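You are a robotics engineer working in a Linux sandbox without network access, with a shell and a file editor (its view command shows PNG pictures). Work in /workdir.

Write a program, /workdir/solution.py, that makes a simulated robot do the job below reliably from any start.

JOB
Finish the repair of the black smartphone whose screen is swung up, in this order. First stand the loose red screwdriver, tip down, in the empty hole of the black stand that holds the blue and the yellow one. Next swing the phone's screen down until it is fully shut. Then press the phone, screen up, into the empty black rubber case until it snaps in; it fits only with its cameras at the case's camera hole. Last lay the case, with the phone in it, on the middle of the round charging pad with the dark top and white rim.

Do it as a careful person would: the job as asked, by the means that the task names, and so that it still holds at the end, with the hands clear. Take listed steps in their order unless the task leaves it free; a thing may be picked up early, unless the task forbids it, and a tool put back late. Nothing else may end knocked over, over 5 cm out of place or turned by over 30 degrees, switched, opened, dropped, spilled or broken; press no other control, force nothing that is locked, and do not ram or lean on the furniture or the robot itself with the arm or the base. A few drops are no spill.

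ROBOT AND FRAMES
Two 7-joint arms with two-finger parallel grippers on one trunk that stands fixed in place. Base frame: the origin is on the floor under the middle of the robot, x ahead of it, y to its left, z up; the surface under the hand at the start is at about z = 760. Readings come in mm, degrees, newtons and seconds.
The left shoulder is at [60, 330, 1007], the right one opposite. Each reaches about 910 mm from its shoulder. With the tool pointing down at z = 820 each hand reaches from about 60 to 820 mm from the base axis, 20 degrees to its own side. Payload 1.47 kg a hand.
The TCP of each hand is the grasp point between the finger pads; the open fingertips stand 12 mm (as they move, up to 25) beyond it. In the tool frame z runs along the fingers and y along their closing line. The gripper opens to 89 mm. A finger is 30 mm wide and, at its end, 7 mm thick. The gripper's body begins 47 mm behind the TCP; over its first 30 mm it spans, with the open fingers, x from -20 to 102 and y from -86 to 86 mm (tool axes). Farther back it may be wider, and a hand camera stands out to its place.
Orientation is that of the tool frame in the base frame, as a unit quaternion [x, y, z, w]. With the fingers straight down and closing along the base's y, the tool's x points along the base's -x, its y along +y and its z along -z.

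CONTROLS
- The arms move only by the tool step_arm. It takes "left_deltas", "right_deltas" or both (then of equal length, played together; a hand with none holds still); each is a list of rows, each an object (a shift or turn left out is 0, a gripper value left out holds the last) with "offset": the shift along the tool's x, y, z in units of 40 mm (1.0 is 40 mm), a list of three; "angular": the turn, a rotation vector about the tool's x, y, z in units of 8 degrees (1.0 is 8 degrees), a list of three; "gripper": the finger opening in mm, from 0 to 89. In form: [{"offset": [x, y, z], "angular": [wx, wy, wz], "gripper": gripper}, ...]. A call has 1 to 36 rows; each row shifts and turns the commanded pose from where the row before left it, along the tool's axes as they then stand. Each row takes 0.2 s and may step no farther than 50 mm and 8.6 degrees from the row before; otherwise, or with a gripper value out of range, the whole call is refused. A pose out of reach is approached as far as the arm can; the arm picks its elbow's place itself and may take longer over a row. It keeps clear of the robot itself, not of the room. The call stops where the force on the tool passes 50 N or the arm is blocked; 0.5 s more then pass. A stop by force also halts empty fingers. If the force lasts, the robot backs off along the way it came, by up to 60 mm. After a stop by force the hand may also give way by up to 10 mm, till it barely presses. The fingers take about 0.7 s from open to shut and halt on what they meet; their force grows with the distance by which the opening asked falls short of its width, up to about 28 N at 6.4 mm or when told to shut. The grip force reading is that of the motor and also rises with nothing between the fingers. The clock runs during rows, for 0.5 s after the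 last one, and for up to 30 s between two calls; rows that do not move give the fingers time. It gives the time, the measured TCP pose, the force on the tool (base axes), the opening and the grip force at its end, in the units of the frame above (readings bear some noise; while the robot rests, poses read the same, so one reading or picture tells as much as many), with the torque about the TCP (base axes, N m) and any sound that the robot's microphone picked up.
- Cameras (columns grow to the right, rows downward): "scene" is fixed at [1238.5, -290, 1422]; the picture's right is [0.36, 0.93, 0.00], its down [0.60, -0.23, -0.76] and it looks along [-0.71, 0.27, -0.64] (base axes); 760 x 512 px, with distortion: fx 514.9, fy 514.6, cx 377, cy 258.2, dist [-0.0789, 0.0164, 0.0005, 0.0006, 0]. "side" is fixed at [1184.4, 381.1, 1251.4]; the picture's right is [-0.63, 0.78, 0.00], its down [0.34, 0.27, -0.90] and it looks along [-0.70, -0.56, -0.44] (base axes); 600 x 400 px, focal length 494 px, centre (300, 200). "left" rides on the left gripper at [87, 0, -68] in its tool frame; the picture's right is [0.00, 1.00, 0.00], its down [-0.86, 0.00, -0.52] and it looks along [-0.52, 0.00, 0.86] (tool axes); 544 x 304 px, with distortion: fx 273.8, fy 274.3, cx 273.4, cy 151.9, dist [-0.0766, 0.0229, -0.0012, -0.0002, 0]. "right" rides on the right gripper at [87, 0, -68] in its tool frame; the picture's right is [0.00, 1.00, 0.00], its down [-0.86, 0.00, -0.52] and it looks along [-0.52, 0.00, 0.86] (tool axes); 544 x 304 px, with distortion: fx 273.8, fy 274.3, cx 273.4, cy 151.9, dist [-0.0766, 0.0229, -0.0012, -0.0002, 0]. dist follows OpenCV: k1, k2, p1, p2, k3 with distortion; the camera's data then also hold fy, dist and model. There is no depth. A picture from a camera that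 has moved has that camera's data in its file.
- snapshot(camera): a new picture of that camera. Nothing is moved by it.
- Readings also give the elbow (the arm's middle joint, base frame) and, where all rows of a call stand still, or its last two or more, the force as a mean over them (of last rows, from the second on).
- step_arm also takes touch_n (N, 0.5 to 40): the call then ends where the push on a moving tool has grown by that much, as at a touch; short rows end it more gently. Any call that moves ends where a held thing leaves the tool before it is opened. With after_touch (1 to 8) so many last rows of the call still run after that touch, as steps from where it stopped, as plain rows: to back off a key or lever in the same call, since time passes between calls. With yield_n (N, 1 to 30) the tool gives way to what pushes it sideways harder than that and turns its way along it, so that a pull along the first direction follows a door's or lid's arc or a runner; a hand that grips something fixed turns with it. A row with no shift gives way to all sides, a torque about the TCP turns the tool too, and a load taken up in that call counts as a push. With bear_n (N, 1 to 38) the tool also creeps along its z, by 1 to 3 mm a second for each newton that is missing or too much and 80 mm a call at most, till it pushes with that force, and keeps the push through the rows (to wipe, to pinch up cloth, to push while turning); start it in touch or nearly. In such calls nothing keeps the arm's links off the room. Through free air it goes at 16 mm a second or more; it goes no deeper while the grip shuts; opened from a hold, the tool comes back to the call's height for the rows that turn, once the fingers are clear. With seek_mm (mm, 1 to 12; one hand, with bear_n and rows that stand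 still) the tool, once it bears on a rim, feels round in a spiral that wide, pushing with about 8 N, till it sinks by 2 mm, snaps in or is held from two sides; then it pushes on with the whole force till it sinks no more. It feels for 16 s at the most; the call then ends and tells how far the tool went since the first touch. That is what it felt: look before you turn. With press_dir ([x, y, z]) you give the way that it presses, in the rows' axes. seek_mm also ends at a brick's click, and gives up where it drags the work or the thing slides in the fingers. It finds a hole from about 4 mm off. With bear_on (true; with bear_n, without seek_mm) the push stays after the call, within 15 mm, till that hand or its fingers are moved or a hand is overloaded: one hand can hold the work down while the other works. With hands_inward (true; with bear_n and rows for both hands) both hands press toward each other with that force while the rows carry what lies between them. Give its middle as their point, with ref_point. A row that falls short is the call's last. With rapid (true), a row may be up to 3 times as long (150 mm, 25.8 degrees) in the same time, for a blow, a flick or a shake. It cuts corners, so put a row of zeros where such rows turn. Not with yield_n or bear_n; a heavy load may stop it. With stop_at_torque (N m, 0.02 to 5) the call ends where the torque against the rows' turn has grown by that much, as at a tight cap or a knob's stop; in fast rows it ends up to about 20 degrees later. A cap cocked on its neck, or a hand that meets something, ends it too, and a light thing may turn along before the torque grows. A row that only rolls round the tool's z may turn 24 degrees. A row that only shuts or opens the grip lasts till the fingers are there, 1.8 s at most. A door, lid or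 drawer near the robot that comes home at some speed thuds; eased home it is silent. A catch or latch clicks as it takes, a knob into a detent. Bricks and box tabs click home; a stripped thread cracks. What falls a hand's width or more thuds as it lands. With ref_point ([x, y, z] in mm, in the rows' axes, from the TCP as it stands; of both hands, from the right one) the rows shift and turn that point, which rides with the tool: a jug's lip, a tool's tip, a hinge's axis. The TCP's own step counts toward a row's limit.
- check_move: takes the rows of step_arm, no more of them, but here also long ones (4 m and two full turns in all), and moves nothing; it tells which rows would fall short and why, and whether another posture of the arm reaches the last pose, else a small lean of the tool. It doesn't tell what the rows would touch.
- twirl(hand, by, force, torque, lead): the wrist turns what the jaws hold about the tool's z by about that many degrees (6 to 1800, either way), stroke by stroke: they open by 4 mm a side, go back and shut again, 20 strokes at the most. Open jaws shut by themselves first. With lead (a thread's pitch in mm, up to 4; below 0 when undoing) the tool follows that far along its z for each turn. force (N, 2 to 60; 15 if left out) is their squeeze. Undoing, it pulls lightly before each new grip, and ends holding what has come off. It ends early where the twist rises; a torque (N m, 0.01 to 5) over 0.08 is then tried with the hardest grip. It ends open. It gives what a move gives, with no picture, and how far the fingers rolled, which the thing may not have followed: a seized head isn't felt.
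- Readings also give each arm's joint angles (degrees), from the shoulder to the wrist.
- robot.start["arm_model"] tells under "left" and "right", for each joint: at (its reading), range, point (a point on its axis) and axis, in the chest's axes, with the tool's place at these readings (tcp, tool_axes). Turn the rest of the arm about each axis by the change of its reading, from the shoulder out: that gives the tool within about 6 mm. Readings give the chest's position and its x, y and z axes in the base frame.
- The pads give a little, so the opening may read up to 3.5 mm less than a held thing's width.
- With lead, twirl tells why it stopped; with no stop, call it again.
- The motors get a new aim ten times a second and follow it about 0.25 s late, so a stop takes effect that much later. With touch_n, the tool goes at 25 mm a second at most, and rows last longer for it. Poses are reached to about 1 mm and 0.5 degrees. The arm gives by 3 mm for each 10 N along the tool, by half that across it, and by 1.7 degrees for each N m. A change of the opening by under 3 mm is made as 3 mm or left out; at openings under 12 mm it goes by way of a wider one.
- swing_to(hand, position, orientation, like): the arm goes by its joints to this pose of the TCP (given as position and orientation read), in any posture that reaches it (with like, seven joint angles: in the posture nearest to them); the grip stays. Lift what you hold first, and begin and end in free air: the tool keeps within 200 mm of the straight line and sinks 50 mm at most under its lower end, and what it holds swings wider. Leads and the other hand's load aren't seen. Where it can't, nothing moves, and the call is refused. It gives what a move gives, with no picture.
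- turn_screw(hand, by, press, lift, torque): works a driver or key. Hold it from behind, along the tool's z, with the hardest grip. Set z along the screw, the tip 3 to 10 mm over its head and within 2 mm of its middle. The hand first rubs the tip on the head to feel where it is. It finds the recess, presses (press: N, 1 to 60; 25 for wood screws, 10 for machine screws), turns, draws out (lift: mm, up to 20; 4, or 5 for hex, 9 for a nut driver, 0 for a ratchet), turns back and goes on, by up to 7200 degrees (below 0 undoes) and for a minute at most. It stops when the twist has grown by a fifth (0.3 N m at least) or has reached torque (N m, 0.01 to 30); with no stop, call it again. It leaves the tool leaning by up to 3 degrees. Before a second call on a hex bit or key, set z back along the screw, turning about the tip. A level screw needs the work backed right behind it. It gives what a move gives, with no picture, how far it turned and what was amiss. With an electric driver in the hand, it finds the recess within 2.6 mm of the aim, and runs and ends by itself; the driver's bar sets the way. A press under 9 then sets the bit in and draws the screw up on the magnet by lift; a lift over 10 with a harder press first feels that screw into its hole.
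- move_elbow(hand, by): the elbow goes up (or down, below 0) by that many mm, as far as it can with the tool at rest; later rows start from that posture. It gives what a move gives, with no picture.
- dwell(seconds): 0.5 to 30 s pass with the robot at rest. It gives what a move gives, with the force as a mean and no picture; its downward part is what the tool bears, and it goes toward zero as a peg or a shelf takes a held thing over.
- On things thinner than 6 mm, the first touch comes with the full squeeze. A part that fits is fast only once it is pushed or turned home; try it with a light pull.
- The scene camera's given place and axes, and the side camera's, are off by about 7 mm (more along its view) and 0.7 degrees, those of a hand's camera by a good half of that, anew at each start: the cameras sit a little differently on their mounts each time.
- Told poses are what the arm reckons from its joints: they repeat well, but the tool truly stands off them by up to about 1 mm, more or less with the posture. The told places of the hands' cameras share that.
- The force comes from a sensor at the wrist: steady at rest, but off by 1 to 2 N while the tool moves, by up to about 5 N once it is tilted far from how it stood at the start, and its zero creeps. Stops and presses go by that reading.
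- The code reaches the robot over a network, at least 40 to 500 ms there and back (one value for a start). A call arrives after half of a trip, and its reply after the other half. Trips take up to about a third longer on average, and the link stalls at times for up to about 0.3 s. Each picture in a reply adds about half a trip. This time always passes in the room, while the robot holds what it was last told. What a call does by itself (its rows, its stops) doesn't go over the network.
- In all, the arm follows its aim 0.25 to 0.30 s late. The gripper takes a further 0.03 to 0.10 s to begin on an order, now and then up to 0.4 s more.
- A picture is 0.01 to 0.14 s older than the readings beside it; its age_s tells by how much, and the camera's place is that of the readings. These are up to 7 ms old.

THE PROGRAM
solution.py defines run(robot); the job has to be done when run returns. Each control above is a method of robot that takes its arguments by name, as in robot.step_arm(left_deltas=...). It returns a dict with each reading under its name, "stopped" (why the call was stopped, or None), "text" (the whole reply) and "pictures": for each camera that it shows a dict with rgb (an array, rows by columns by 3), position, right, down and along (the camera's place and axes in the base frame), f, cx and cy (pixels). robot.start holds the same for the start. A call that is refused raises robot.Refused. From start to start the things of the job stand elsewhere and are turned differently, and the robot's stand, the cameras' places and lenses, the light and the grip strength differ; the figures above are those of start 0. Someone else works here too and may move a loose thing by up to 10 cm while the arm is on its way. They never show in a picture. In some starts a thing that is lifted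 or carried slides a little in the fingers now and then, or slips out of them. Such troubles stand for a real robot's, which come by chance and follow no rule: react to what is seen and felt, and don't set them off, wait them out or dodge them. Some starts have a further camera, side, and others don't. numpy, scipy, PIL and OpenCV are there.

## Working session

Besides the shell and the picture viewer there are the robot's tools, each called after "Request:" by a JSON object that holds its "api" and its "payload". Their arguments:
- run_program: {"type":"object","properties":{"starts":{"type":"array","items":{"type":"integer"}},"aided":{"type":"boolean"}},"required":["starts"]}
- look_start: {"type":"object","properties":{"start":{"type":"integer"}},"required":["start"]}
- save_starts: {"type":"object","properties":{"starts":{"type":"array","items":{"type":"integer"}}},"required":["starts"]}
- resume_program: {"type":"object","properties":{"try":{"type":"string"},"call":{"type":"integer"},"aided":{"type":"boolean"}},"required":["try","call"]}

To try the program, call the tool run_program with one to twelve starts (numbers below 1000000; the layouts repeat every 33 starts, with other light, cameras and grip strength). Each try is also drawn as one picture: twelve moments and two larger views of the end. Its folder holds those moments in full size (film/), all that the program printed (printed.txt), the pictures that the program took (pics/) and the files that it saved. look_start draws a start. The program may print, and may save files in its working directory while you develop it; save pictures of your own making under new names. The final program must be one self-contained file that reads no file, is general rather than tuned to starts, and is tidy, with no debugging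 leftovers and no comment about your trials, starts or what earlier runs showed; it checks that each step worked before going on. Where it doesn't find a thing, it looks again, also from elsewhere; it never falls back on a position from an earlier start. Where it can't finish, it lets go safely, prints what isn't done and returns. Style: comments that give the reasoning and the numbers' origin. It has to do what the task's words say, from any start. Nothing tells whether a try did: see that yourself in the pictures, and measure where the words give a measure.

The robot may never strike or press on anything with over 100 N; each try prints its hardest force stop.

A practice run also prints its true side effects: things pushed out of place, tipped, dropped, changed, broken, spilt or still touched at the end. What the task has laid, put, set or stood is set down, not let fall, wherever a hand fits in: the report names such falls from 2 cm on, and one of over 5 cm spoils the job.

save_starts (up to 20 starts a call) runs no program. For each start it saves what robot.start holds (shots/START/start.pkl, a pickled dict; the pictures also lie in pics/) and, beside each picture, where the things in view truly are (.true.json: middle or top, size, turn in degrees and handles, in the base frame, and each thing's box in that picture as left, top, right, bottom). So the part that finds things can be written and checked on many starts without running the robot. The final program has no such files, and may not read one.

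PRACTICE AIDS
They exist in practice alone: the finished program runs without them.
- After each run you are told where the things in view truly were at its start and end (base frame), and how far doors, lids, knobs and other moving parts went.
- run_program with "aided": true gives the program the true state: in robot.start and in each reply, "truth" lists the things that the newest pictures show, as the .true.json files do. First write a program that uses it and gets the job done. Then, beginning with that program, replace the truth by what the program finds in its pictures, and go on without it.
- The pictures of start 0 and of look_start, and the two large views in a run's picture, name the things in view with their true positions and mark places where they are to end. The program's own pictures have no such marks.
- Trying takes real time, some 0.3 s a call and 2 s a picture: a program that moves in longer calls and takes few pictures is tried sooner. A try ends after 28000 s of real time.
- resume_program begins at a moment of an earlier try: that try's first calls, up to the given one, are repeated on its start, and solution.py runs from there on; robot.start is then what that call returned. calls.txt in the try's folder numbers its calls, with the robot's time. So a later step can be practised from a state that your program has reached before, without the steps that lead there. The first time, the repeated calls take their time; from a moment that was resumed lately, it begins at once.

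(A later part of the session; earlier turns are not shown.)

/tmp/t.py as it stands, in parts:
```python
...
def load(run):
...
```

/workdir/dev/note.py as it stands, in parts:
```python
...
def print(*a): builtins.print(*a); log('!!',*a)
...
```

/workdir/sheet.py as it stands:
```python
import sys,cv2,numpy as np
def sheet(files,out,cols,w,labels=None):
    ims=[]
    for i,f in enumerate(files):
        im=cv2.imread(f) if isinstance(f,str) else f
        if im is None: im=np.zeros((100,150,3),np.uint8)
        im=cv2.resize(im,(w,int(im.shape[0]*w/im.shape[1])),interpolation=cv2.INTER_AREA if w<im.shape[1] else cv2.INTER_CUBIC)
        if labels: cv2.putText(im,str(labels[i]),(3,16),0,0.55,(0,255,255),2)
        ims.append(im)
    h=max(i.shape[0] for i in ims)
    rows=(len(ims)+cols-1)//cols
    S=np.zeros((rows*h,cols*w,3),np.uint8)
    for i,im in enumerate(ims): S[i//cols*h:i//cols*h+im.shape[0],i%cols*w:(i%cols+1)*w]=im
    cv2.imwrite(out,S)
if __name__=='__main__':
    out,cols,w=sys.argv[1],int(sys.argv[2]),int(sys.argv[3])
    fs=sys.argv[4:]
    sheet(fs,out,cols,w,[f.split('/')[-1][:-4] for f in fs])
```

```bash
cd /workdir && cat fin/d.py && cat dev/x_first.py dev/note.py && cat lg.sh lg2.sh
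```

```text
# ----------------------------------------------------------------------------------------------------------------------
# Step 4: the case onto the pad
# ----------------------------------------------------------------------------------------------------------------------

CORD_RADIUS = 2.5

# A way onto the pad, in the case's own axes. The case, turned to yaw and held at x = grip, travels at that height,
# comes down back mm behind and aside mm beside its place, and slides there. That place is off mm beside the middle.
Way = collections.namedtuple("Way", "cost yaw grip off back aside height")


def trace_cord(views, top):
    """Points of the pad's cord, which is stiff and may arch over the pad's top.

    Each view marks thin lines that are darker than their sides and as dark as the pad. The cord lies at the height
    where the views agree on such a line.
    """
    lines = []
    for view in views:
        tone = np.log(unblackness(cv2.GaussianBlur(view.rgb, None, 0.7)) + 10)
        sides = cv2.morphologyEx(tone, cv2.MORPH_CLOSE, cv2.getStructuringElement(cv2.MORPH_ELLIPSE, (11, 11)))
        black = np.median(view.colours(grid(top, 24, 3.0, top[2]), tone)[0])
        line = ramp(sides - tone, 0.1, 0.3) * ramp(black - tone, -0.15, 0.1)
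        lines.append(cv2.GaussianBlur(line.astype(np.float32), None, 1.2))

    plane, heights, agreement = grid(top, 140, 1.0, top[2]), np.arange(-8, 45, 1.0), []
    for height in heights:
        line, seen = map(np.array, zip(*(view.colours(plane + height * UP, image)
                                         for view, image in zip(views, lines))))
        mean = np.where(seen, line + 0.02, 1).prod(0) ** (1 / np.maximum(seen.sum(0), 1))
        agreement.append(mean * (seen.sum(0) >= min(3, len(views))))
    agreement = ndimage.gaussian_filter(np.array(agreement), 1.0)
    best, height = agreement.max(0), heights[agreement.argmax(0)]

    # Keep the crest, where it is high enough to meet the case, and of that the runs too long to be chance.
    crest = (best > 0.45) & (best > 0.93 * cv2.dilate(best, np.ones((3, 3)))) & (height > -2)
    points = (plane + height[..., None] * UP)[crest]
    if not len(points):
        return points
    points = points[np.unique(points // CORD_RADIUS, axis=0, return_index=True)[1]]
    runs = connected_components(cdist(points, points) < 2 * CORD_RADIUS)[1]
    return points[[np.ptp(points[runs == run], axis=0).max() > 12 for run in runs]]


def trace_blocks(views, top):
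    """Borders of black blocks, such as the plug, that all views show 18 mm over the pad; put at the case's height."""
    plane = grid(top, 200, 2.0, top[2] + 18)
    shade, seen = map(np.array, zip(*(view.colours(plane, dark(view.rgb)) for view in views)))
    solid = (np.where(seen, shade, 1).min(0) > 0.4) & (seen.sum(0) >= min(3, len(views)))
    solid = ndimage.binary_opening(solid & (np.linalg.norm(plane - top, axis=2) > 55), np.ones((6, 6)))
    return plane[solid & ~ndimage.binary_erosion(solid)][::2] - 13 * UP


def trace_clutter(views, top):
    """Points, 6 mm apart, where the bench round the pad isn't bare: the views show edges there."""
    plane = grid(top, 280, 2.0, TABLE)
    rough, count = 0, 0
    for view in views:
        colour, seen = view.colours(plane)
        seen = cv2.erode(seen.astype(np.uint8), np.ones((7, 7)))
        edge = cv2.morphologyEx(cv2.GaussianBlur(colour, None, 0.8), cv2.MORPH_GRADIENT, np.ones((5, 5))).max(2)
        rough, count = rough + seen * ramp(edge, 15, 40), count + seen
    # What no view shows comes out at 0.5, as untidy.
    rough = (rough + 0.1) / (count + 0.2) * (np.linalg.norm(plane - top, axis=2) > 55)
    return plane[::3, ::3][rough[::3, ::3] > 0.4]


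def intrusions(obstacles, places):
    """How far, in mm, obstacles reach into the room needed at each place: by the case as it comes down, by the
    case as it slides, passing under what is higher than it, and by the fingers. Coming down needs most margin."""
    relative = obstacles - places[:, :, None]
    beside, over = CASE_BOX.distance(relative), obstacles[:, 2] - CASED_PHONE.thickness - 1
    under = np.where(over > 0, np.hypot(np.maximum(beside, 0), over), np.maximum(beside, 2.5 * over))
    relative[..., 1] = np.abs(relative[..., 1]) - np.maximum(obstacles[:, 2], 0) / 5  # fingers spread upward
    fingers = Box(-15, 15, 30, 48).distance(relative)
    return [np.maximum(margin + CORD_RADIUS - room.min(2, initial=99), 0)
            for margin, room in ((3.5, beside), (1.5, under), (2.5, fingers))]


def ways_onto_pad(obstacles, untidy):
    """The best way onto the pad for each 30 degrees of yaw. Points are taken from the middle of the pad's top.

    A cord that is pushed drags the pad along, and one under the case tilts it. So a way is charged most for
    intrusions, and a little for all that departs from plainly setting the case down, held at its middle.
    """
    places = grid((-81, 0), (81, 39), 3.0, 0)  # the pad's middle has the index (54, 13)
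    height = np.clip(obstacles[:, 2].max(initial=0) + PAD_HEIGHT + 7, 42, 60)
    ways = []
    for yaw in range(0, 360, 6):
        local, floor = obstacles @ turn(UP, yaw), untidy @ turn(UP, yaw)
        coming_down, sliding, gripping = intrusions(local[Box(-190, 76, -90, 90).distance(local) < 10], places)
        for back, aside in itertools.product((0, 30, 60, 84, 108), (0, -15, 15, -30, 30)):
            swept = Box(-76 - back, 76, min(aside, 0) - 39, max(aside, 0) + 39, 14)
            effort = np.hypot(back, 2 * aside) / 50 + np.sum(swept.distance(floor) < 10) / 80
            share = np.linspace(1, 0, 1 + int(max(back, abs(aside)) / 3))
            for off, grip in itertools.product(range(-9, 10, 3), (-9, -18, -27, -39, -51)):
                i = np.round(54 - share * back / 3).astype(int)
                j = np.round(13 + (off + share * aside) / 3).astype(int)
                landing = 4 * coming_down[i[0], j[0]] + 2 * gripping[i[0] + grip // 3, j[0]]
                rubbing = np.sum(sliding[i, j] / 2 + gripping[i + grip // 3, j])
                cost = landing + rubbing + effort + 0.4 * abs(off) + 0.05 * off ** 2 + (grip / 28) ** 2
                ways.append(Way(cost, yaw, grip, off, back, aside, height))
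    return [min(way for way in ways if way.yaw // 30 == sector) for sector in range(12)]


def study_pad(bench):
    """Find the pad, look at it from three more sides, and work out the ways onto it."""
    pad = bench.find(PAD)
    views, top = list(bench.close_views), pad.p + PAD_HEIGHT * UP
    hand = bench.hands_near(top)[0]
    bench.make_room(hand)
    for yaw in (125, 0, -125):
        view = hand.look_at(top, bearing(top - hand.shoulder) + yaw, 0)
        views += [view] if view else []
    pad = bench.poses[PAD] = fit(PAD, views, pad)[0]
    top = pad.p + PAD_HEIGHT * UP
    untidy = trace_clutter(views, top)
    bench.ways = ways_onto_pad(np.r_[trace_cord(views, top), trace_blocks(views, top)] - top, untidy - top)
    bench.untidy = untidy[np.linalg.norm(untidy - top, axis=1) > 165]  # nearer things are traced, or flat


def on_pad(pad, yaw, along, across, height=PAD_HEIGHT):
    """The case's pose at that yaw, shifted from the pad's middle along its own axes."""
    return Pose(pad.p + turn(UP, yaw) @ [along, across, height], turn(UP, yaw))


def slide_home(bench, hand, home):
    """Bring the held case to its place, 1.5 mm clear so as not to drag the pad, then set it down and let go."""
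    if apart(hand.held.p, home.p) > 3:
        height = max(hand.held.p[2], home.p[2]) + 1.5
        hand.go(hand.placing(hand.held.level(height)), step=5, angle=2)
        hand.touch(hand.placing(home.at_height(height)), 4, step=4)
        note('slid', CASED_PHONE, hand.held, hand.held.p - home.p, hand.read('force'))
        hand.touch(hand.pose.at_height(hand.placing(home).p[2] - 1), 2.5, step=1)
    bench.poses[CASED_PHONE] = hand.held.level(home.p[2])
    hand.release()
    hand.go(hand.pose + 60 * UP, step=15)


def peek_at_pad(bench, hand):
    """Check, past the held case, that the pad is still there, and whether the case has drooped in the fingers."""
    pad, view = bench.poses[PAD], hand.look(past_load=False)
    seen, support = fit(PAD, [view.without(hand.held.point(CASED_PHONE.hull))], pad)
    note('peek', PAD, seen, support, seen.p - pad.p)
    if support < 0.4 or apart(seen.p, pad.p) > 5:
        bench.ways = None
        raise Trouble("the pad is not where it was")
    held, support = fit(CASED_PHONE, [view], hand.held, np.array([20, 1, 3, 0.02, 6, 1, 0.3]), (10, 6, 3, 1.5, 1.5))
    note('droop', CASED_PHONE, held, held.tilt, support)
    if support > 0.8 and held.tilt > 2.3:  # one picture tells the tilt to about 2 degrees
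        hand.load_pose = hand.pose.inverse() * held


def carry_to_pad(bench, case):
    pad, options = bench.poses[PAD], []
    for way, flip in itertools.product(bench.ways, (0, 180)):
        hold = flat_hold(CASED_PHONE, flip, way.grip)
        entry, home = on_pad(pad, way.yaw, -way.back, way.off + way.aside), on_pad(pad, way.yaw, 0, way.off)
        # On the way the case halts 80 mm to one side, with the pad before the camera.
        peeks = [on_pad(pad, way.yaw, -25 * hold.R[0, 0] - way.grip, aside, way.height) for aside in (-80, 80)]
        peek = max(peeks, key=lambda pose: min(room_by_stand(bench, pose, hold), 20) * 20 - apart(pose.p, case.p))
        # What stands further off may be tall, like a bottle, so being low near it is charged as well.
        low = [(CASE_BOX, peek), (CASE_BOX, entry), *((box, entry * hold) for box in HAND_OUTLINE)]
        risk = np.sum(np.min([box.distance(pose.local(bench.untidy)) for box, pose in low], axis=0) < 15) / 6
        goals = [peek, entry.at_height(peek.p[2]), entry, home]
        options += [(way.cost + risk + cost, (way, hold, route), poses)
                    for cost, route, poses in flat_routes(bench, case, hold, TABLE + 42, goals)]
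    hand, (way, hold, (start, via, peek, above, entry, home)) = bench.choose(options)
    note('way', None, None, [round(float(x), 1) for x in way], round(hold.yaw), hand.name, [start, via, peek, above, home], hold)
    bench.way = way, hold
    pick_flat(bench, hand, CASED_PHONE, hold)
    hand.go(hand.placing(start), step=10)
    hand.go(hand.placing(via), hand.placing(peek), step=30, angle=7)
    peek_at_pad(bench, hand)
    hand.go(hand.placing(above), step=25)
    hand.touch(hand.placing(entry + -0.5 * UP), 2.5, step=3)
    note('down', CASED_PHONE, hand.held, hand.held.p - entry.p, hand.read('force'))
    slide_home(bench, hand, home)


def shift_on_pad(bench, case):
    """Take a case that lies partly on the pad to its place without lifting it, as the cord may be over it."""
    way, hold = bench.way
    home = on_pad(bench.poses[PAD], way.yaw, 0, way.off)
    hand, _ = bench.choose([(0, None, [case * hold + 70 * UP, case * hold, home * hold])])
    pick_flat(bench, hand, CASED_PHONE, hold)
    slide_home(bench, hand, home)


def lies_on_middle(bench, case, within):
    """Whether the last close look shows the case flat, near the pad's middle, and the green charging sign on it.

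    The pad may have shifted under it, so it is measured again by the strips of its rim that show beside the case.
    """
    views = [view.without(case.point(CASED_PHONE.hull)) for view in bench.close_views]
    guesses = [Pose(p, np.eye(3)).at_height(TABLE) for p in case.point(grid((0, 0), (24, 8), 8.0, 0)).reshape(-1, 3)]
    pad, support = max((fit(PAD_RIM, views, guess, reaches=(6, 3, 1.5, 1.5)) for guess in guesses),
                       key=lambda result: result[1])
    if support > 0.7:
        bench.poses[PAD] = pad
    screen = case.point(grid((0, 0), 22, 1.0, CASED_PHONE.thickness))
    sign = max(green(view.colours(screen)[0]).sum() for view in views)  # in square mm; the whole sign has 260
    note('laid', CASED_PHONE, case, case.tilt, 'green', sign)
    note('pad', PAD, pad, support, case.local(pad.p))
    return sign > 60 and apart(case.p, bench.poses[PAD].p) < within and case.tilt < 5


def lay_on_pad(bench):
    if not bench.ways:
        study_pad(bench)
    case = bench.find(CASED_PHONE)
    within = 14  # the 9 mm that a way may give to the cord, and 5 for the pad's shifting and for measuring
    partly_on = bench.way and CASE_BOX.distance(case.local(bench.poses[PAD].p)) < 36
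    if not partly_on or bench.attempt == 3:  # where shifting has failed twice, another way is tried
        carry_to_pad(bench, case)
    elif lies_on_middle(bench, case, within):
        return
    else:
        shift_on_pad(bench, case)
        within = 18  # what is left now is the cord's doing, and more pushing would only move the pad
    if not lies_on_middle(bench, bench.find(CASED_PHONE), within):
        raise Trouble("the case isn't flat on the middle of the pad")


# ----------------------------------------------------------------------------------------------------------------------
# The job
# ----------------------------------------------------------------------------------------------------------------------

STEPS = [("stand the red screwdriver in its hole", stand_driver), ("shut the phone's screen", shut_screen),
         ("press the phone into its case", case_phone), ("lay the case on the charging pad", lay_on_pad)]
ATTEMPTS = 10


def let_go(bench):
    """Set down what is held, keep its place for the next look, and lift both hands clear."""
    for hand in bench.hands:
        if hand.holds:
            try:
                hand.put_back()
            except Trouble:
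                if hand.holds:  # the way back is barred: straight down onto whatever is there
                    hand.move([hand.pose.at_height(TABLE + 10)], step=3, touch_n=3)
        if hand.load:
            bench.poses[hand.load] = hand.held.level()
            hand.release()
        hand.rise(CRUISE)


def accomplish(robot, bench, name, step):
    """Begin a step again and again till it has worked; False if it never does."""
    for attempt in range(ATTEMPTS):
        bench.attempt = attempt
        try:
            step(bench)
            return True
        except (Trouble, robot.Refused, ValueError) as trouble:  # the last where pictures give nothing to measure
            print(f"Trying to {name}: {trouble}.")
            let_go(bench)
    return False


def run(robot):
    bench = Bench(robot)
    for number, (name, step) in enumerate(STEPS):
        if not accomplish(robot, bench, name, step):
            print("Not done: " + "; ".join(undone for undone, _ in STEPS[number:]) + ".")
            break
    for hand in bench.hands:
        hand.park()
del STEPS[1:]

import builtins, pickle, time
np.set_printoptions(precision=1, suppress=True, linewidth=200)
_log=open('log.txt','w'); _T={}; _S={'t':0,'n':0}
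def log(*a): builtins.print('t%.0f #%d'%(_S['t'],_S['n']),*a,file=_log,flush=True)
def print(*a): builtins.print(*a); log('!!',*a)
_NAMES={'case':('black phone case',180),'phone in its case':('black phone case',180),'open phone':('black smartphone',180),'shut phone':('black smartphone',180),'red screwdriver':('red precision screwdriver',-90),'screwdriver stand':('black driver stand',90),'charging pad':('charging pad',0)}
def note(tag,model,pose,*a):
    s=''
    if tag=='way':
        *a,route,hold=a; t=_T.get('black driver stand')
        if t:
            R=turn(UP,t['yaw']+135); b=np.array(t['centre'],float)+R@[367,50,0]; L=path(route[0],route[1:],[0]*9,10,5)
            a+=['bottle',min(CASE_BOX.distance(p.local(b)) for p in L)-25,min(box.distance((p*hold).local(b)) for p in L for box in HAND_OUTLINE)-25]
    if model is not None:
        n,dy=_NAMES[model.name]; t=_T.get(n); s='%s %s yaw %.1f'%(model.name,pose.p,pose.yaw)
        if t:
            c=np.array(t.get('centre',t.get('top')),float); mid=pose.point([0,0,6 if model is DRIVER else 3])
            s+=' ERR %s %.1f tilt %s/%.0f'%(mid-c,(pose.yaw-t['yaw']-dy+model.period/2)%model.period-model.period/2,t.get('tilt'),np.degrees(np.arcsin(np.clip(pose.R[2,0],-1,1))))
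    log(tag,s,*[round(x,2) if isinstance(x,float) else x for x in a])
class _Spy:
    def __init__(s,robot): s.r=robot; s.start=robot.start; s.Refused=robot.Refused; s.see(robot.start)
    def see(s,r):
        _S['t']=r.get('t',_S['t'])
        for t in r.get('truth') or []: _T[t['name']]=t
    def __getattr__(s,n):
        def f(**k):
            _S['n']+=1
            try: r=getattr(s.r,n)(**k)
            except s.r.Refused as e: log('   refused',n,k.get('hand'),np.array(k.get('position',0)),str(e)[:90]); raise
            s.see(r)
            if n=='snapshot': _S['pic']=r['pictures'][k['camera']]
            if n=='check_move' and any('short' in x for x in r): log('   short',list(k)[0],r['text'][:110].replace('\n',' '))
            if r.get('stopped') and 'as much as was asked' not in r['stopped']: log('   STOP',r['stopped'][:100])
            if r.get('heard'): log('   heard',r['heard'])
            if n in('swing_to','step_arm'):
                h=k.get('hand') or ('left' if 'left_deltas' in k else 'right'); q=np.array(r[h+'_joint angles'])
                if abs(q[2])>45 or abs(q[4])>70 or q[5]<10 or abs(q[6])>170: log('   posture',n,h,np.array(r[h+'_position']),q.round())
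            return r
        return f
_views=[]
_look=Hand.look
def _mylook(self,past_load=True):
    v=_look(self,past_load); _views.append(dict(pic=_S['pic'],n=_S['n'],hand=self.name,p=self.pose.p,R=self.pose.R,w=self.opening,cam=(self.camera.p,self.camera.R),load=self.load and self.load.name,grip=self.load and (self.load_pose.p,self.load_pose.R),truth={k:_T[k] for k,_ in _NAMES.values() if k in _T},q=self.read('joint angles')))
    return v
Hand.look=_mylook
_run=run
def run(robot):
    t=time.time()
    try: _run(_Spy(robot))
    finally:
        pickle.dump(_views,open('views.pkl','wb')); log('end, real %.0f s'%(time.time()-t))
#!/bin/bash
# condensed log of runs
for r in "$@"; do echo "== $r"; grep -v -E "guess|refused|posture|sockets|close_in|heard|recognise|screen touch" runs/$r/log.txt | sed -E 's/  +/ /g; s/\[ /[/g; s/ \]/]/g; s/(watch|peek|rise|seek|top|pressed|inserted|down|slid|laid|pad) [a-z ]+ \[[^]]*\] yaw [-0-9.]+/\1/' | cut -c1-150 | head -${N:-40}; done
#!/bin/bash
# log from the first match of $2 on
sed -n "/$2/,\$p" runs/$1/log.txt | grep -v -E "guess|posture|sockets|heard|screen touch" | sed -E 's/  +/ /g; s/\[ /[/g; s/ \]/]/g; s/ (shut phone|phone in its case|red screwdriver) \[/ [/' | cut -c1-${W:-140} | head -${N:-40}
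```

```bash
cd /workdir && cut -c1-220 runs/049_start48/log.txt | head -80; ls runs/049_start48 runs/049_start48/film
```

```text
t36 #22 guess screwdriver stand [490. -40. 760.] yaw 0.0 ERR [  0.   0. -18.] 0.0 tilt 0/0 0.88 0.86
t36 #22 guess screwdriver stand [565.  452.5 760. ] yaw 148.0 ERR [ 75.  492.5 -18. ] -32.0 tilt 0/0 0.31 0.08
t36 #22 guess screwdriver stand [367.5 262.5 760. ] yaw 172.0 ERR [-122.5  302.5  -18. ] -8.0 tilt 0/0 0.18 0.03
t36 #22 guess screwdriver stand [585.  362.5 760. ] yaw 76.0 ERR [ 95.  402.5 -18. ] 76.0 tilt 0/0 0.14 0.03
t36 #22 guess screwdriver stand [652.5 542.5 760. ] yaw 16.0 ERR [162.5 582.5 -18. ] 16.0 tilt 0/0 0.11 0.03
t36 #22 guess screwdriver stand [650. 460. 760.] yaw 20.0 ERR [160. 500. -18.] 20.0 tilt 0/0 0.11 0.05
t36 #22 guess screwdriver stand [452.5 295.  760. ] yaw 92.0 ERR [-37.5 335.  -18. ] -88.0 tilt 0/0 0.1 0.02
t36 #22 guess screwdriver stand [657.5 317.5 760. ] yaw 144.0 ERR [167.5 357.5 -18. ] -36.0 tilt 0/0 0.1 0.01
t51 #26 recognise screwdriver stand [489.9 -40.2 760. ] yaw -0.1 ERR [ -0.1  -0.2 -18. ] -0.1 tilt 0/0 2 0.65
t51 #26 sockets screwdriver stand [489.9 -40.2 760. ] yaw -0.1 ERR [ -0.1  -0.2 -18. ] -0.1 tilt 0/0 [[0.0, 0.10000000149011612, 0.10999999940395355], [0.0, 0.8299999833106995, 0.3400000035762787], [0.0, 0.0, 0.800000011
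t51 #26 guess open phone [350. 215. 760.] yaw 80.0 0.37 0.26
t51 #26 guess open phone [497.5 485.  760. ] yaw -8.0 0.16 0.01
t51 #26 guess open phone [640. 450. 760.] yaw -148.0 0.14 0.01
t51 #26 guess open phone [605.  547.5 760. ] yaw 176.0 0.13 0.01
t51 #26 guess open phone [312.5 535.  760. ] yaw 8.0 0.13 0.01
t51 #26 guess open phone [387.5 425.  760. ] yaw 144.0 0.12 0.01
t51 #26 guess open phone [607.5 627.5 760. ] yaw -40.0 0.12 0.0
t51 #26 guess open phone [450. 325. 760.] yaw -92.0 0.12 0.01
t80 #31 recognise open phone [350.7 215.6 760. ] yaw 82.1 ERR [ 0.7 -1.4 -0. ] 0.1 tilt 0/0 2 0.28
t80 #31 guess red screwdriver [310. 350. 760.] yaw 180.0 ERR [0. 0. 0.] 0.0 tilt 90/0 0.8 0.79
t80 #31 guess red screwdriver [457.5 105.  760. ] yaw -124.0 ERR [ 147.5 -245.     0. ] 56.0 tilt 90/0 0.37 0.07
t80 #31 guess red screwdriver [355. 615. 760.] yaw 172.0 ERR [ 45. 265.   0.] -8.0 tilt 90/0 0.25 0.19
t80 #31 guess red screwdriver [242.5 315.  760. ] yaw 64.0 ERR [-67.5 -35.    0. ] -116.0 tilt 90/0 0.24 0.03
t80 #31 guess red screwdriver [552.5 157.5 760. ] yaw -88.0 ERR [ 242.5 -192.5    0. ] 92.0 tilt 90/0 0.15 0.02
t80 #31 guess red screwdriver [385.  352.5 760. ] yaw -176.0 ERR [75.   2.5  0. ] 4.0 tilt 90/0 0.12 0.02
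t80 #31 guess red screwdriver [472.5  25.  760. ] yaw -80.0 ERR [ 162.5 -325.     0. ] 100.0 tilt 90/0 0.12 0.01
t80 #31 guess red screwdriver [642.5   0.  760. ] yaw 148.0 ERR [ 332.5 -350.     0. ] -32.0 tilt 90/0 0.1 0.01
t104 #35 recognise red screwdriver [310.7 349.5 760. ] yaw -179.9 ERR [ 0.7 -0.5 -0. ] 0.1 tilt 90/0 2 0.74
t104 #35 choose  left 10.21
t120 #37    short left_deltas left hand would fall short: row 1, 2, 3, 4, 5, 6, 7, 8, 9, 10, 11, 12, 13, 14, 15 (row 1: the arm would meet t
t120 #38    short left_deltas left hand would fall short: row 1, 2, 3, 4, 5, 6, 7, 8, 9, 10, 11, 12, 13, 14, 15 (row 1: the arm would meet t
t120 #38 choose  left 10.5
t121 #40    short left_deltas left hand would fall short: row 1, 2, 3, 4, 5, 6, 7, 8, 9, 10, 11, 12, 13, 14 (row 1: the arm would meet the r
t121 #40 choose  left 11.8
t122 #42    short left_deltas left hand would fall short: row 1, 2, 3 (row 1: joint 2, 4 at its end (1 is at the shoulder); short by 35.0 mm
t122 #42 choose  left 11.93
t123 #44    short left_deltas left hand would fall short: row 1, 2, 3, 4, 5, 6, 7, 8, 9, 10, 11, 12, 13, 14 (row 1: the arm would meet the r
t123 #44 choose  left 12.12
t125 #46    short left_deltas left hand would fall short: row 1, 2, 3, 12, 13, 14 (row 1: joint 2, 4 at its end (1 is at the shoulder); shor
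t127 #47 choose  right 13.22
t130 #49    short right_deltas right hand would fall short: row 2, 3, 4, 5 (row 2: the arm would meet the other arm; short by 59.0 mm and 0.0
t130 #49 choose  right 13.51
t131 #51    short right_deltas right hand would fall short: row 2, 3 (row 2: the arm would meet the other arm; short by 60.0 mm and 0.0 degre
t135 #52 choose  left 13.58
t137 #54    short left_deltas left hand would fall short: row 1, 2, 3, 12, 13, 14 (row 1: joint 2, 4 at its end (1 is at the shoulder); shor
t139 #55 choose  right 13.72
t142 #57    short right_deltas right hand would fall short: row 2, 3, 4, 5 (row 2: the arm would meet the other arm; short by 59.0 mm and 0.0
t142 #57 choose  right 14.01
t143 #59    short right_deltas right hand would fall short: row 2, 3 (row 2: the arm would meet the other arm; short by 60.0 mm and 0.0 degre
t146 #60 choose  left 14.35
t148 #62    short left_deltas left hand would fall short: row 1, 2, 3, 4, 5, 6, 7, 8, 9, 10, 11, 12 (row 1: the arm would meet the robot's b
t148 #63    short left_deltas left hand would fall short: row 1, 2, 3, 4, 5, 6, 7, 8, 9, 10, 11, 12, 13 (row 1: the arm would meet the robot
t151 #64 choose  right 14.72
t154 #66    short right_deltas right hand would fall short: row 2, 3, 4, 5 (row 2: the arm would meet the other arm; short by 60.0 mm and 0.0
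t154 #66 choose  right 15.01
t155 #68    short right_deltas right hand would fall short: row 2, 3 (row 2: the arm would meet the other arm; short by 60.0 mm and 0.0 degre
t158 #69 choose  left 16.21
t161 #71    short left_deltas left hand would fall short: row 1, 2, 3, 4, 5, 6, 7, 8, 9, 10 (row 1: the arm would meet the robot's body; sho
t161 #72    short left_deltas left hand would fall short: row 1, 2, 3, 4, 5, 6, 7, 8, 9, 10 (row 1: the arm would meet the robot's body; sho
t161 #72 choose  left 16.33
t162 #74    short left_deltas left hand would fall short: row 1, 2, 3 (row 1: joint 2, 4 at its end (1 is at the shoulder); short by 35.0 mm
t162 #75    short left_deltas left hand would fall short: row 1, 2, 3, 11, 12, 13, 14 (row 1: joint 2, 4 at its end (1 is at the shoulder); 
t164 #76 choose  right 16.48
t172 #81 close_in red screwdriver [310.1 349.5 760. ] yaw 179.7 ERR [ 0.1 -0.5  0. ] -0.3 tilt 90/0 0.93
t174 #83 close_in red screwdriver [309.9 349.5 760. ] yaw 179.9 ERR [-0.1 -0.5  0. ] -0.1 tilt 90/0 0.93
t180 #87    short right_deltas right hand would fall short: row 1, 2, 3 (row 1: the arm is stretched; short by 49.0 mm and 0.0 degrees; anoth
t180 #88    short right_deltas right hand would fall short: row 1, 2, 3 (row 1: the arm is stretched; short by 49.0 mm and 0.0 degrees; anoth
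t180 #89    short right_deltas right hand would fall short: row 1, 2, 3 (row 1: the arm is stretched; short by 49.0 mm and 0.0 degrees; anoth
t180 #90    short right_deltas right hand would fall short: row 1, 2, 3 (row 1: the arm is stretched; short by 49.0 mm and 0.0 degrees; anoth
t180 #91    short right_deltas right hand would fall short: row 1, 2, 3 (row 1: the arm is stretched; short by 49.0 mm and 0.0 degrees; anoth
t180 #92    short right_deltas right hand would fall short: row 1, 2, 3 (row 1: the arm is stretched; short by 49.0 mm and 0.0 degrees; anoth
t180 #93    short right_deltas right hand would fall short: row 1, 2, 3, 13 (row 1: the arm is stretched; short by 49.0 mm and 0.0 degrees; a
t180 #94    short right_deltas right hand would fall short: row 1, 2, 3 (row 1: the arm is stretched; short by 49.0 mm and 0.0 degrees; anoth
t180 #95    short right_deltas right hand would fall short: row 1, 2, 3 (row 1: the arm is stretched; short by 49.0 mm and 0.0 degrees; anoth
t180 #96    short right_deltas right hand would fall short: row 1, 2, 3 (row 1: the arm is stretched; short by 49.0 mm and 0.0 degrees; anoth
t180 #97    short right_deltas right hand would fall short: row 1, 2, 3 (row 1: the arm is stretched; short by 49.0 mm and 0.0 degrees; anoth
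t180 #98    short right_deltas right hand would fall short: row 1, 2, 3, 10 (row 1: the arm is stretched; short by 49.0 mm and 0.0 degrees; a
t180 #99    short right_deltas right hand would fall short: row 1, 2, 3 (row 1: the arm is stretched; short by 49.0 mm and 0.0 degrees; anoth
t180 #100    short right_deltas right hand would fall short: row 1, 2, 3 (row 1: the arm is stretched; short by 49.0 mm and 0.0 degrees; anoth
t180 #101 carry  1 179.87 False [0, 0, 0, 0]
runs/049_start48:
calls.txt
film
film.png
log.txt
pics
printed.txt
solution.py
views.pkl

runs/049_start48/film:
00_0s.png
01_27s.png
02_80s.png
03_127s.png
04_161s.png
05_205s.png
06_275s.png
07_360s.png
08_455s.png
09_540s.png
10_689s.png
11_858s.png
```

```bash
cd /workdir && cut -c1-260 runs/049_start48/log.txt | sed -n 80,110p; cat runs/049_start48/printed.txt | head -30; ls shots | tr '\n' ' '; cat dev/ld2.py; cat t.sh
```

```text
t180 #101 carry  1 179.87 False [0, 0, 0, 0]
t184 #102    STOP stopped in row 8 (right hand): the held thing left the tool; the commanded pose is now the measured 
t184 #102    heard thud, thud
t184 #102 !! Trying to stand the red screwdriver in its hole: the red screwdriver slipped out of the fingers.
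t185 #103    heard thud
t192 #108 recognise screwdriver stand [489.9 -40.  760. ] yaw -0.1 ERR [ -0.1  -0.  -18. ] -0.1 tilt 0/0 2 0.63
t192 #108 sockets screwdriver stand [489.9 -40.  760. ] yaw -0.1 ERR [ -0.1  -0.  -18. ] -0.1 tilt 0/0 [[0.0, 0.05999999865889549, 0.10999999940395355], [0.0, 0.800000011920929, 0.3199999928474426], [0.0, 0.0, 0.7900000214576721]]
t205 #113 recognise red screwdriver [241.2 434.1 760. ] yaw -14.8 ERR [-302.8   23.1  760. ] 117.2 tilt 90/0 2 0.0
t224 #117 recognise red screwdriver [211.6 437.7 760. ] yaw -41.6 ERR [-332.4   26.7  760. ] 90.4 tilt 90/0 2 0.0
t275 #139 guess red screwdriver [227.1 319.6 760. ] yaw 116.0 ERR [-316.9  -91.4  760. ] -112.0 tilt 90/0 0.15 0.0
t275 #139 guess red screwdriver [519.6 197.1 760. ] yaw -36.0 ERR [ -24.4 -213.9  760. ] 96.0 tilt 90/0 0.14 0.01
t275 #139 guess red screwdriver [482.1 149.6 760. ] yaw -104.0 ERR [ -61.9 -261.4  760. ] 28.0 tilt 90/0 0.14 0.01
t275 #139 guess red screwdriver [442.1 119.6 760. ] yaw 72.0 ERR [-101.9 -291.4  760. ] -156.0 tilt 90/0 0.12 0.04
t275 #139 guess red screwdriver [174.6 342.1 760. ] yaw 12.0 ERR [-369.4  -68.9  760. ] 144.0 tilt 90/0 0.11 0.0
t275 #139 guess red screwdriver [232.1 369.6 760. ] yaw -84.0 ERR [-311.9  -41.4  760. ] 48.0 tilt 90/0 0.1 0.0
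t275 #139 guess red screwdriver [219.6 269.6 760. ] yaw 100.0 ERR [-324.4 -141.4  760. ] -128.0 tilt 90/0 0.1 0.0
t275 #139 guess red screwdriver [189.6 397.1 760. ] yaw -68.0 ERR [-354.4  -13.9  760. ] 64.0 tilt 90/0 0.07 0.0
t322 #161 guess red screwdriver [219.6 409.6 760. ] yaw -116.0 ERR [-324.4   -1.4  760. ] 16.0 tilt 90/0 0.25 0.01
t322 #161 guess red screwdriver [449.6 119.6 760. ] yaw -156.0 ERR [ -94.4 -291.4  760. ] -24.0 tilt 90/0 0.13 0.01
t322 #161 guess red screwdriver [209.6 329.6 760. ] yaw 100.0 ERR [-334.4  -81.4  760. ] -128.0 tilt 90/0 0.13 0.0
t322 #161 guess red screwdriver [274.6 417.1 760. ] yaw -152.0 ERR [-269.4    6.1  760. ] -20.0 tilt 90/0 0.12 0.0
t322 #161 guess red screwdriver [252.1 469.6 760. ] yaw -120.0 ERR [-291.9   58.6  760. ] 12.0 tilt 90/0 0.11 0.0
t322 #161 guess red screwdriver [514.6 157.1 760. ] yaw 24.0 ERR [ -29.4 -253.9  760. ] 156.0 tilt 90/0 0.11 0.01
t322 #161 guess red screwdriver [274.6 127.1 760. ] yaw -132.0 ERR [-269.4 -283.9  760. ] 0.0 tilt 90/0 0.1 0.0
t322 #161 guess red screwdriver [249.6 369.6 760. ] yaw -68.0 ERR [-294.4  -41.4  760. ] 64.0 tilt 90/0 0.1 0.02
t322 #161 !! Trying to stand the red screwdriver in its hole: the red screwdriver is nowhere to be seen.
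t334 #165 recognise screwdriver stand [489.7 -40.3 760. ] yaw 0.1 ERR [ -0.3  -0.3 -18. ] 0.1 tilt 0/0 2 0.62
t334 #165 sockets screwdriver stand [489.7 -40.3 760. ] yaw 0.1 ERR [ -0.3  -0.3 -18. ] 0.1 tilt 0/0 [[0.0, 0.05000000074505806, 0.10999999940395355], [0.0, 0.8100000023841858, 0.33000001311302185], [0.0, 0.0, 0.8199999928474426]]
t346 #170 recognise red screwdriver [241.9 433.4 760. ] yaw -18.1 ERR [-302.1   22.4  760. ] 113.9 tilt 90/-0 2 0.0
t364 #174 recognise red screwdriver [218.7 407.8 760. ] yaw 82.2 ERR [-325.3   -3.2  760. ] -145.8 tilt 90/0 2 0.0
t411 #196 guess red screwdriver [262.1 287.1 760. ] yaw -32.0 ERR [-281.9 -123.9  760. ] 100.0 tilt 90/0 0.15 0.0
Trying to stand the red screwdriver in its hole: the red screwdriver slipped out of the fingers.
Trying to stand the red screwdriver in its hole: the red screwdriver is nowhere to be seen.
Trying to stand the red screwdriver in its hole: the red screwdriver is nowhere to be seen.
Trying to stand the red screwdriver in its hole: the red screwdriver is nowhere to be seen.
Trying to stand the red screwdriver in its hole: the red screwdriver is nowhere to be seen.
Trying to stand the red screwdriver in its hole: the red screwdriver is nowhere to be seen.
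Trying to stand the red screwdriver in its hole: the red screwdriver is nowhere to be seen.
Trying to stand the red screwdriver in its hole: the red screwdriver is nowhere to be seen.
Trying to stand the red screwdriver in its hole: the red screwdriver is nowhere to be seen.
Trying to stand the red screwdriver in its hole: the red screwdriver is nowhere to be seen.
Not done: stand the red screwdriver in its hole.
0 1 10 11 12 13 14 15 16 17 18 19 2 20 21 22 23 24 25 26 27 28 29 3 30 31 32 33 34 35 36 37 38 39 4 5 6 7 8 9 import glob,json,sys,os,pickle
sys.path.insert(0,'/workdir')
from sheet import sheet
np.set_printoptions(precision=1, suppress=True, linewidth=170)
def note(*a): pass
def loadv(run):
    out={}
    for d in pickle.load(open(run+'/views.pkl','rb')):
        T=Pose(d['p'],d['R']); P=d['pic']
        cam=Pose(*d['cam']) if 'cam' in d else T.inverse()*Pose(P['position'],np.transpose([P[a] for a in ('right','down','along')]))*Pose(d['mount'][:3],spin(d['mount'][3:]))
        v=View(P,type('H',(),dict(pose=T,opening=d['w'],camera=cam))()); v.d=d; out[d['n']]=v
    return out
_NAMES={'case':('black phone case',180),'phone in its case':('black phone case',180),'open phone':('black smartphone',180),'shut phone':('black smartphone',180),'red screwdriver':('red precision screwdriver',-90),'screwdriver stand':('black driver stand',90),'charging pad':('charging pad',0)}
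def true_pose(v,m):
    n,dy=_NAMES[m.name]; t=v.d['truth'][n]; c=np.array(t.get('centre',t.get('top')),float)
    c[2]-={'case':5,'phone in its case':5,'red screwdriver':6,'screwdriver stand':21,'charging pad':10}.get(m.name,3)
    return Pose(c,turn(UP,t['yaw']+dy))
def draw(v,m=None,pose=None,s=2,mask=False):
    im=v.rgb[...,::-1].copy()
    if mask: im[v.clear==0]=im[v.clear==0]*0.6+[60,0,60]
    im=cv2.resize(np.clip(255*(im/255)**0.7,0,255).astype(np.uint8),None,fx=s,fy=s,interpolation=cv2.INTER_CUBIC)
    if m is not None:
        o=m.outline; eye=pose.local(v.camera.p); f=((eye[:2]-o[:,:2])*o[:,4:]).sum(1)>0
        for u in v.pixels(pose.point(np.c_[o[:,:2],np.where(f,o[:,2],o[:,3])])): cv2.circle(im,tuple(int(x) for x in (u+0.5)*s),1,(0,255,255),-1)
    return im
def load15(run):
    def pic(f):
        d=json.load(open(f[:-4]+'.json')); d['rgb']=cv2.imread(f)[...,::-1]; return d
    D=json.load(open(run+'/data.json')); M={'left':np.zeros(6),'right':np.zeros(6)}
    fs=[f for f in sorted(glob.glob(run+'/pics/*.png')) if not os.path.basename(f).startswith('000')]
    V=[]
    for h in M:
        d=pic(f'{run}/pics/000_{h}.png'); R=tool(180); v=View(d,M[h],Pose(np.array(d['position'])-R@CAMERA_AT,R),89); v.tag='survey'; v.hand=h; V.append(v)
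    for f,(tag,h,p,R,w) in zip(fs,D['tags']):
        v=View(pic(f),M[h],Pose(p,np.array(R)),w); v.tag=tag; v.hand=h; V.append(v)
    for v in V: v.d={'truth':D['truth']}
    for h in M: calibrate([v for v in V if v.tag=='survey' and v.hand==h])
    return V
RUNS=sorted(glob.glob('/workdir/runs/015_*'))
def pairs_of(run):
    """(model, [two views]) for every 'recognise' line with a true pose nearby"""
    import re
    V=loadv(run); ns=sorted(V); out=[]
    M={m.name:m for m in (CASE,SHUT_PHONE,CASED_PHONE,OPEN_PHONE,DRIVER,STAND,PAD)}
    for l in open(run+'/log.txt'):
        m=re.match(r't\d+ #(\d+) recognise (.*?) \[(.*?)\] yaw (\S+) ERR \[(.*?)\]',l)
        if m:
            n=int(m[1]); e=np.array(m[5].split(),float); p=np.array(m[3].split(),float)
            if np.hypot(*e[:2])<8:
                k=[x for x in ns if x<=n][-2:]; out.append((M[m[2]],[V[x] for x in k],Pose(p,turn(UP,float(m[4]))),n))
    return V,out
#!/bin/bash
cd /workdir; (cat fin/a.py fin/b.py fin/c.py fin/d.py dev/ld2.py; cat) > /tmp/t$$.py; python3 /tmp/t$$.py
```

View /workdir/runs/049_start48/film/04_161s.png

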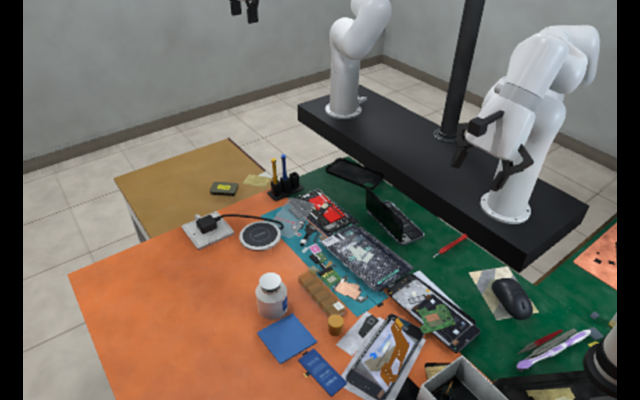

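```bash
cd /workdir && ls old/src_042; grep -n -A22 "def way_round\|def round_screen\|def low_way" old/src_042/*.py | cut -c1-170 | head -70; cat shots/15/*scene*.true.json 2>/dev/null | head -c 3000; ls shots/15 shots/15/pics
```

```text
j0.py
j1.py
j2.py
j9.py
m0.py
v0.py
v1.py
v2.py
old/src_042/j1.py:43:def way_round_screen(phone, start, goal):
old/src_042/j1.py-44-    middle, room = np.array([0, -42]), np.array([165, 80])
old/src_042/j1.py-45-    ends = [(phone.local(point)[:2] - middle) / room for point in (start, goal)]
old/src_042/j1.py-46-    first, last = (np.arctan2(x, -y) for x, y in ends)
old/src_042/j1.py-47-    sign = np.copysign(1, last - first)
old/src_042/j1.py-48-    joins, leaves = (sign * np.arccos(1 / max(np.hypot(*end), 1)) for end in ends)
old/src_042/j1.py-49-    return [phone.point([*middle + room * [np.sin(a), -np.cos(a)], 0]) for a in np.arange(first + joins, last - leaves, sign / 2)]
old/src_042/j1.py-50-
old/src_042/j1.py:51:def low_ways(start, phone, socket):
old/src_042/j1.py-52-    spots = [spot for spot in (start.p, *way_round_screen(phone, start.p, socket)) if apart(spot, socket) > 160]
old/src_042/j1.py-53-    spots += [socket + 160 * heading(bearing(spot - socket)) for spot in spots[-1:]]
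old/src_042/j1.py-54-    return [start, *(Pose(spot, start.R).at_height(start.p[2]) for spot in spots[1:])], [start]
old/src_042/j1.py-55-
old/src_042/j1.py-56-def carry_to_socket(hand, phone, socket, sides):
old/src_042/j1.py-57-    for low, side, tilt_last in itertools.product(low_ways(hand.pose, phone, socket), sides, (False, True)):
old/src_042/j1.py-58-        over = driver_upright(hand.grip_pose, socket, side, TABLE + 110)
old/src_042/j1.py-59-        poses = [*low[1:], low[-1].at_least(over.p[2]), *[Pose(over.p + 30 * UP, tool(side))] * tilt_last, over, over + -50 * UP]
old/src_042/j1.py-60-        laps = hand.plan([*poses, over + -106 * UP])
old/src_042/j1.py-61-        if laps:
old/src_042/j1.py-62-            note('carry', None, None, len(low), side, tilt_last, laps)
old/src_042/j1.py-63-            hand.go(*poses, laps=laps, step=30, angle=7)
old/src_042/j1.py-64-            return side
old/src_042/j1.py-65-    raise Trouble(f"the {hand.name} arm can't carry the screwdriver to the stand")
old/src_042/j1.py-66-
old/src_042/j1.py-67-def fetch_driver(bench, phone, driver):
old/src_042/j1.py-68-    driver, spot = level(driver, driver.p[2]), bench.bare_spot
old/src_042/j1.py-69-    tall = np.r_[bench.rods, phone.point(grid((0, -45), (70, 0), 10, 84))[:, 0]]
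old/src_042/j1.py-70-    spots = [driver.p, *way_round_screen(phone, driver.p, spot.p), spot.p]
old/src_042/j1.py-71-    options, short = [], wrap(spot.yaw - driver.yaw)
old/src_042/j1.py-72-    for flip, swing in itertools.product((0, 180), (short, short - np.copysign(360, short))):
old/src_042/j1.py-73-        hold = Pose([12, 0, fingertip(28) + 1], tool(flip))
shots/15:
pics
start.pkl

shots/15/pics:
000_left.json
000_left.png
000_left.true.json
000_right.json
000_right.png
000_right.true.json
000_scene.json
000_scene.png
000_scene.true.json
000_side.json
000_side.png
000_side.true.json
```

```bash
cd /workdir && for r in runs/04[3-9]_*; do echo "$r $(grep -h ' carry ' $r/log.txt | cut -c1-60 | tr '\n' '|') $(grep -c '!!' $r/log.txt)"; done; ./t.sh <<'EOF'
for s in range(33):
    T={}
    for f in glob.glob(f'/workdir/shots/{s}/**/*.true.json',recursive=True):
        d=json.load(open(f))
        for t in (d if isinstance(d,list) else d.get('things',[])): T[t['name']]=t
    g=lambda n: (np.array(T[n].get('centre',T[n].get('top')))[:2].round().tolist(),T[n].get('yaw')) if n in T else None
    print(s,g('red precision screwdriver'),g('black smartphone'),g('black driver stand'))
EOF
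```

```text
runs/043_start128 t127 #46 carry  6 89.96 False [0, 0, 0, 0, 0, 0, 0, 0, 0]| 0
runs/043_start129 t125 #47 carry  6 160.25 False [0, 0, 0, 0, 0, 0, 0, 0, 0]| 0
runs/043_start69 t122 #63 carry  1 204.98 False [0, 0, 0, 0]| 0
runs/043_start81 t205 #103 carry  1 155.25 False [0, 0, 0, 0]| 0
runs/044_start128  0
runs/045_start128  0
runs/046_start129  0
runs/047_start61  0
runs/048_start81  0
runs/049_start129 t127 #47 carry  6 159.96 False [0, 0, 0, 0, 0, 0, 0, 0, 0]| 0
runs/049_start36 t124 #63 carry  1 204.73 False [0, 0, 0, 0]| 0
runs/049_start48 t180 #101 carry  1 179.87 False [0, 0, 0, 0]| 11
runs/049_start54 t143 #47 carry  6 160.19 False [0, 0, 0, 0, 0, 0, 0, 0, 0]| 0
runs/049_start61 t116 #41 carry  6 205.11 False [0, 0, 0, 0, 0, 0, -1, 0, 0]| 0
runs/049_start65 t187 #69 carry  5 90.1 False [0, 0, 0, 0, 0, 0, 0, 0]| 1
runs/049_start81 t207 #103 carry  1 155.16 False [0, 0, 0, 0]| 0
runs/049_start87 t124 #47 carry  6 159.85 False [0, 0, 0, 0, 0, 0, 0, 0, 0]| 0
0 ([643.0, 205.0], -135.0) None ([495.0, -198.0], -135.0)
1 ([537.0, 170.0], -135.0) None ([389.0, -233.0], -135.0)
2 ([643.0, 205.0], -135.0) ([577.0, 82.0], -143.0) ([495.0, -198.0], -135.0)
3 ([310.0, 550.0], -90.0) None ([490.0, 160.0], -90.0)
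4 ([573.0, 205.0], -135.0) None ([424.0, -198.0], -135.0)
5 ([573.0, 205.0], -135.0) ([507.0, 82.0], -143.0) ([424.0, -198.0], -135.0)
6 ([643.0, 205.0], -135.0) None ([495.0, -198.0], -135.0)
7 ([608.0, 170.0], -135.0) None ([460.0, -233.0], -135.0)
8 ([608.0, 240.0], -135.0) ([542.0, 118.0], -143.0) ([460.0, -163.0], -135.0)
9 ([608.0, 241.0], -135.0) None ([460.0, -163.0], -135.0)
10 ([608.0, 241.0], -135.0) ([542.0, 118.0], -143.0) ([460.0, -163.0], -135.0)
11 ([608.0, 240.0], -135.0) None ([460.0, -163.0], -135.0)
12 ([608.0, 241.0], -135.0) None ([460.0, -163.0], -135.0)
13 ([608.0, 241.0], -135.0) None ([460.0, -163.0], -135.0)
14 ([608.0, 241.0], -135.0) None ([460.0, -163.0], -135.0)
15 ([310.0, 350.0], -90.0) None ([490.0, -40.0], -90.0)
16 ([573.0, 205.0], -135.0) None ([424.0, -198.0], -135.0)
17 ([260.0, 600.0], -90.0) None None
18 ([260.0, 600.0], -90.0) None ([440.0, 210.0], -90.0)
19 ([537.0, 170.0], -135.0) ([471.0, 47.0], -143.0) ([389.0, -233.0], -135.0)
20 ([643.0, 205.0], -135.0) ([577.0, 82.0], -143.0) None
21 ([573.0, 205.0], -135.0) None ([424.0, -198.0], -135.0)
22 ([608.0, 240.0], -135.0) None ([460.0, -163.0], -135.0)
23 ([608.0, 241.0], -135.0) ([542.0, 118.0], -143.0) ([460.0, -163.0], -135.0)
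24 ([608.0, 241.0], -135.0) None ([460.0, -163.0], -135.0)
25 ([608.0, 241.0], -135.0) None ([460.0, -163.0], -135.0)
26 ([608.0, 240.0], -135.0) None ([460.0, -163.0], -135.0)
27 ([608.0, 240.0], -135.0) None ([460.0, -163.0], -135.0)
28 ([260.0, 550.0], -90.0) None None
29 ([608.0, 241.0], -135.0) None ([460.0, -163.0], -135.0)
30 ([573.0, 205.0], -135.0) None ([424.0, -198.0], -135.0)
31 ([573.0, 205.0], -135.0) None ([424.0, -198.0], -135.0)
32 ([608.0, 240.0], -135.0) ([542.0, 118.0], -143.0) ([460.0, -163.0], -135.0)
```

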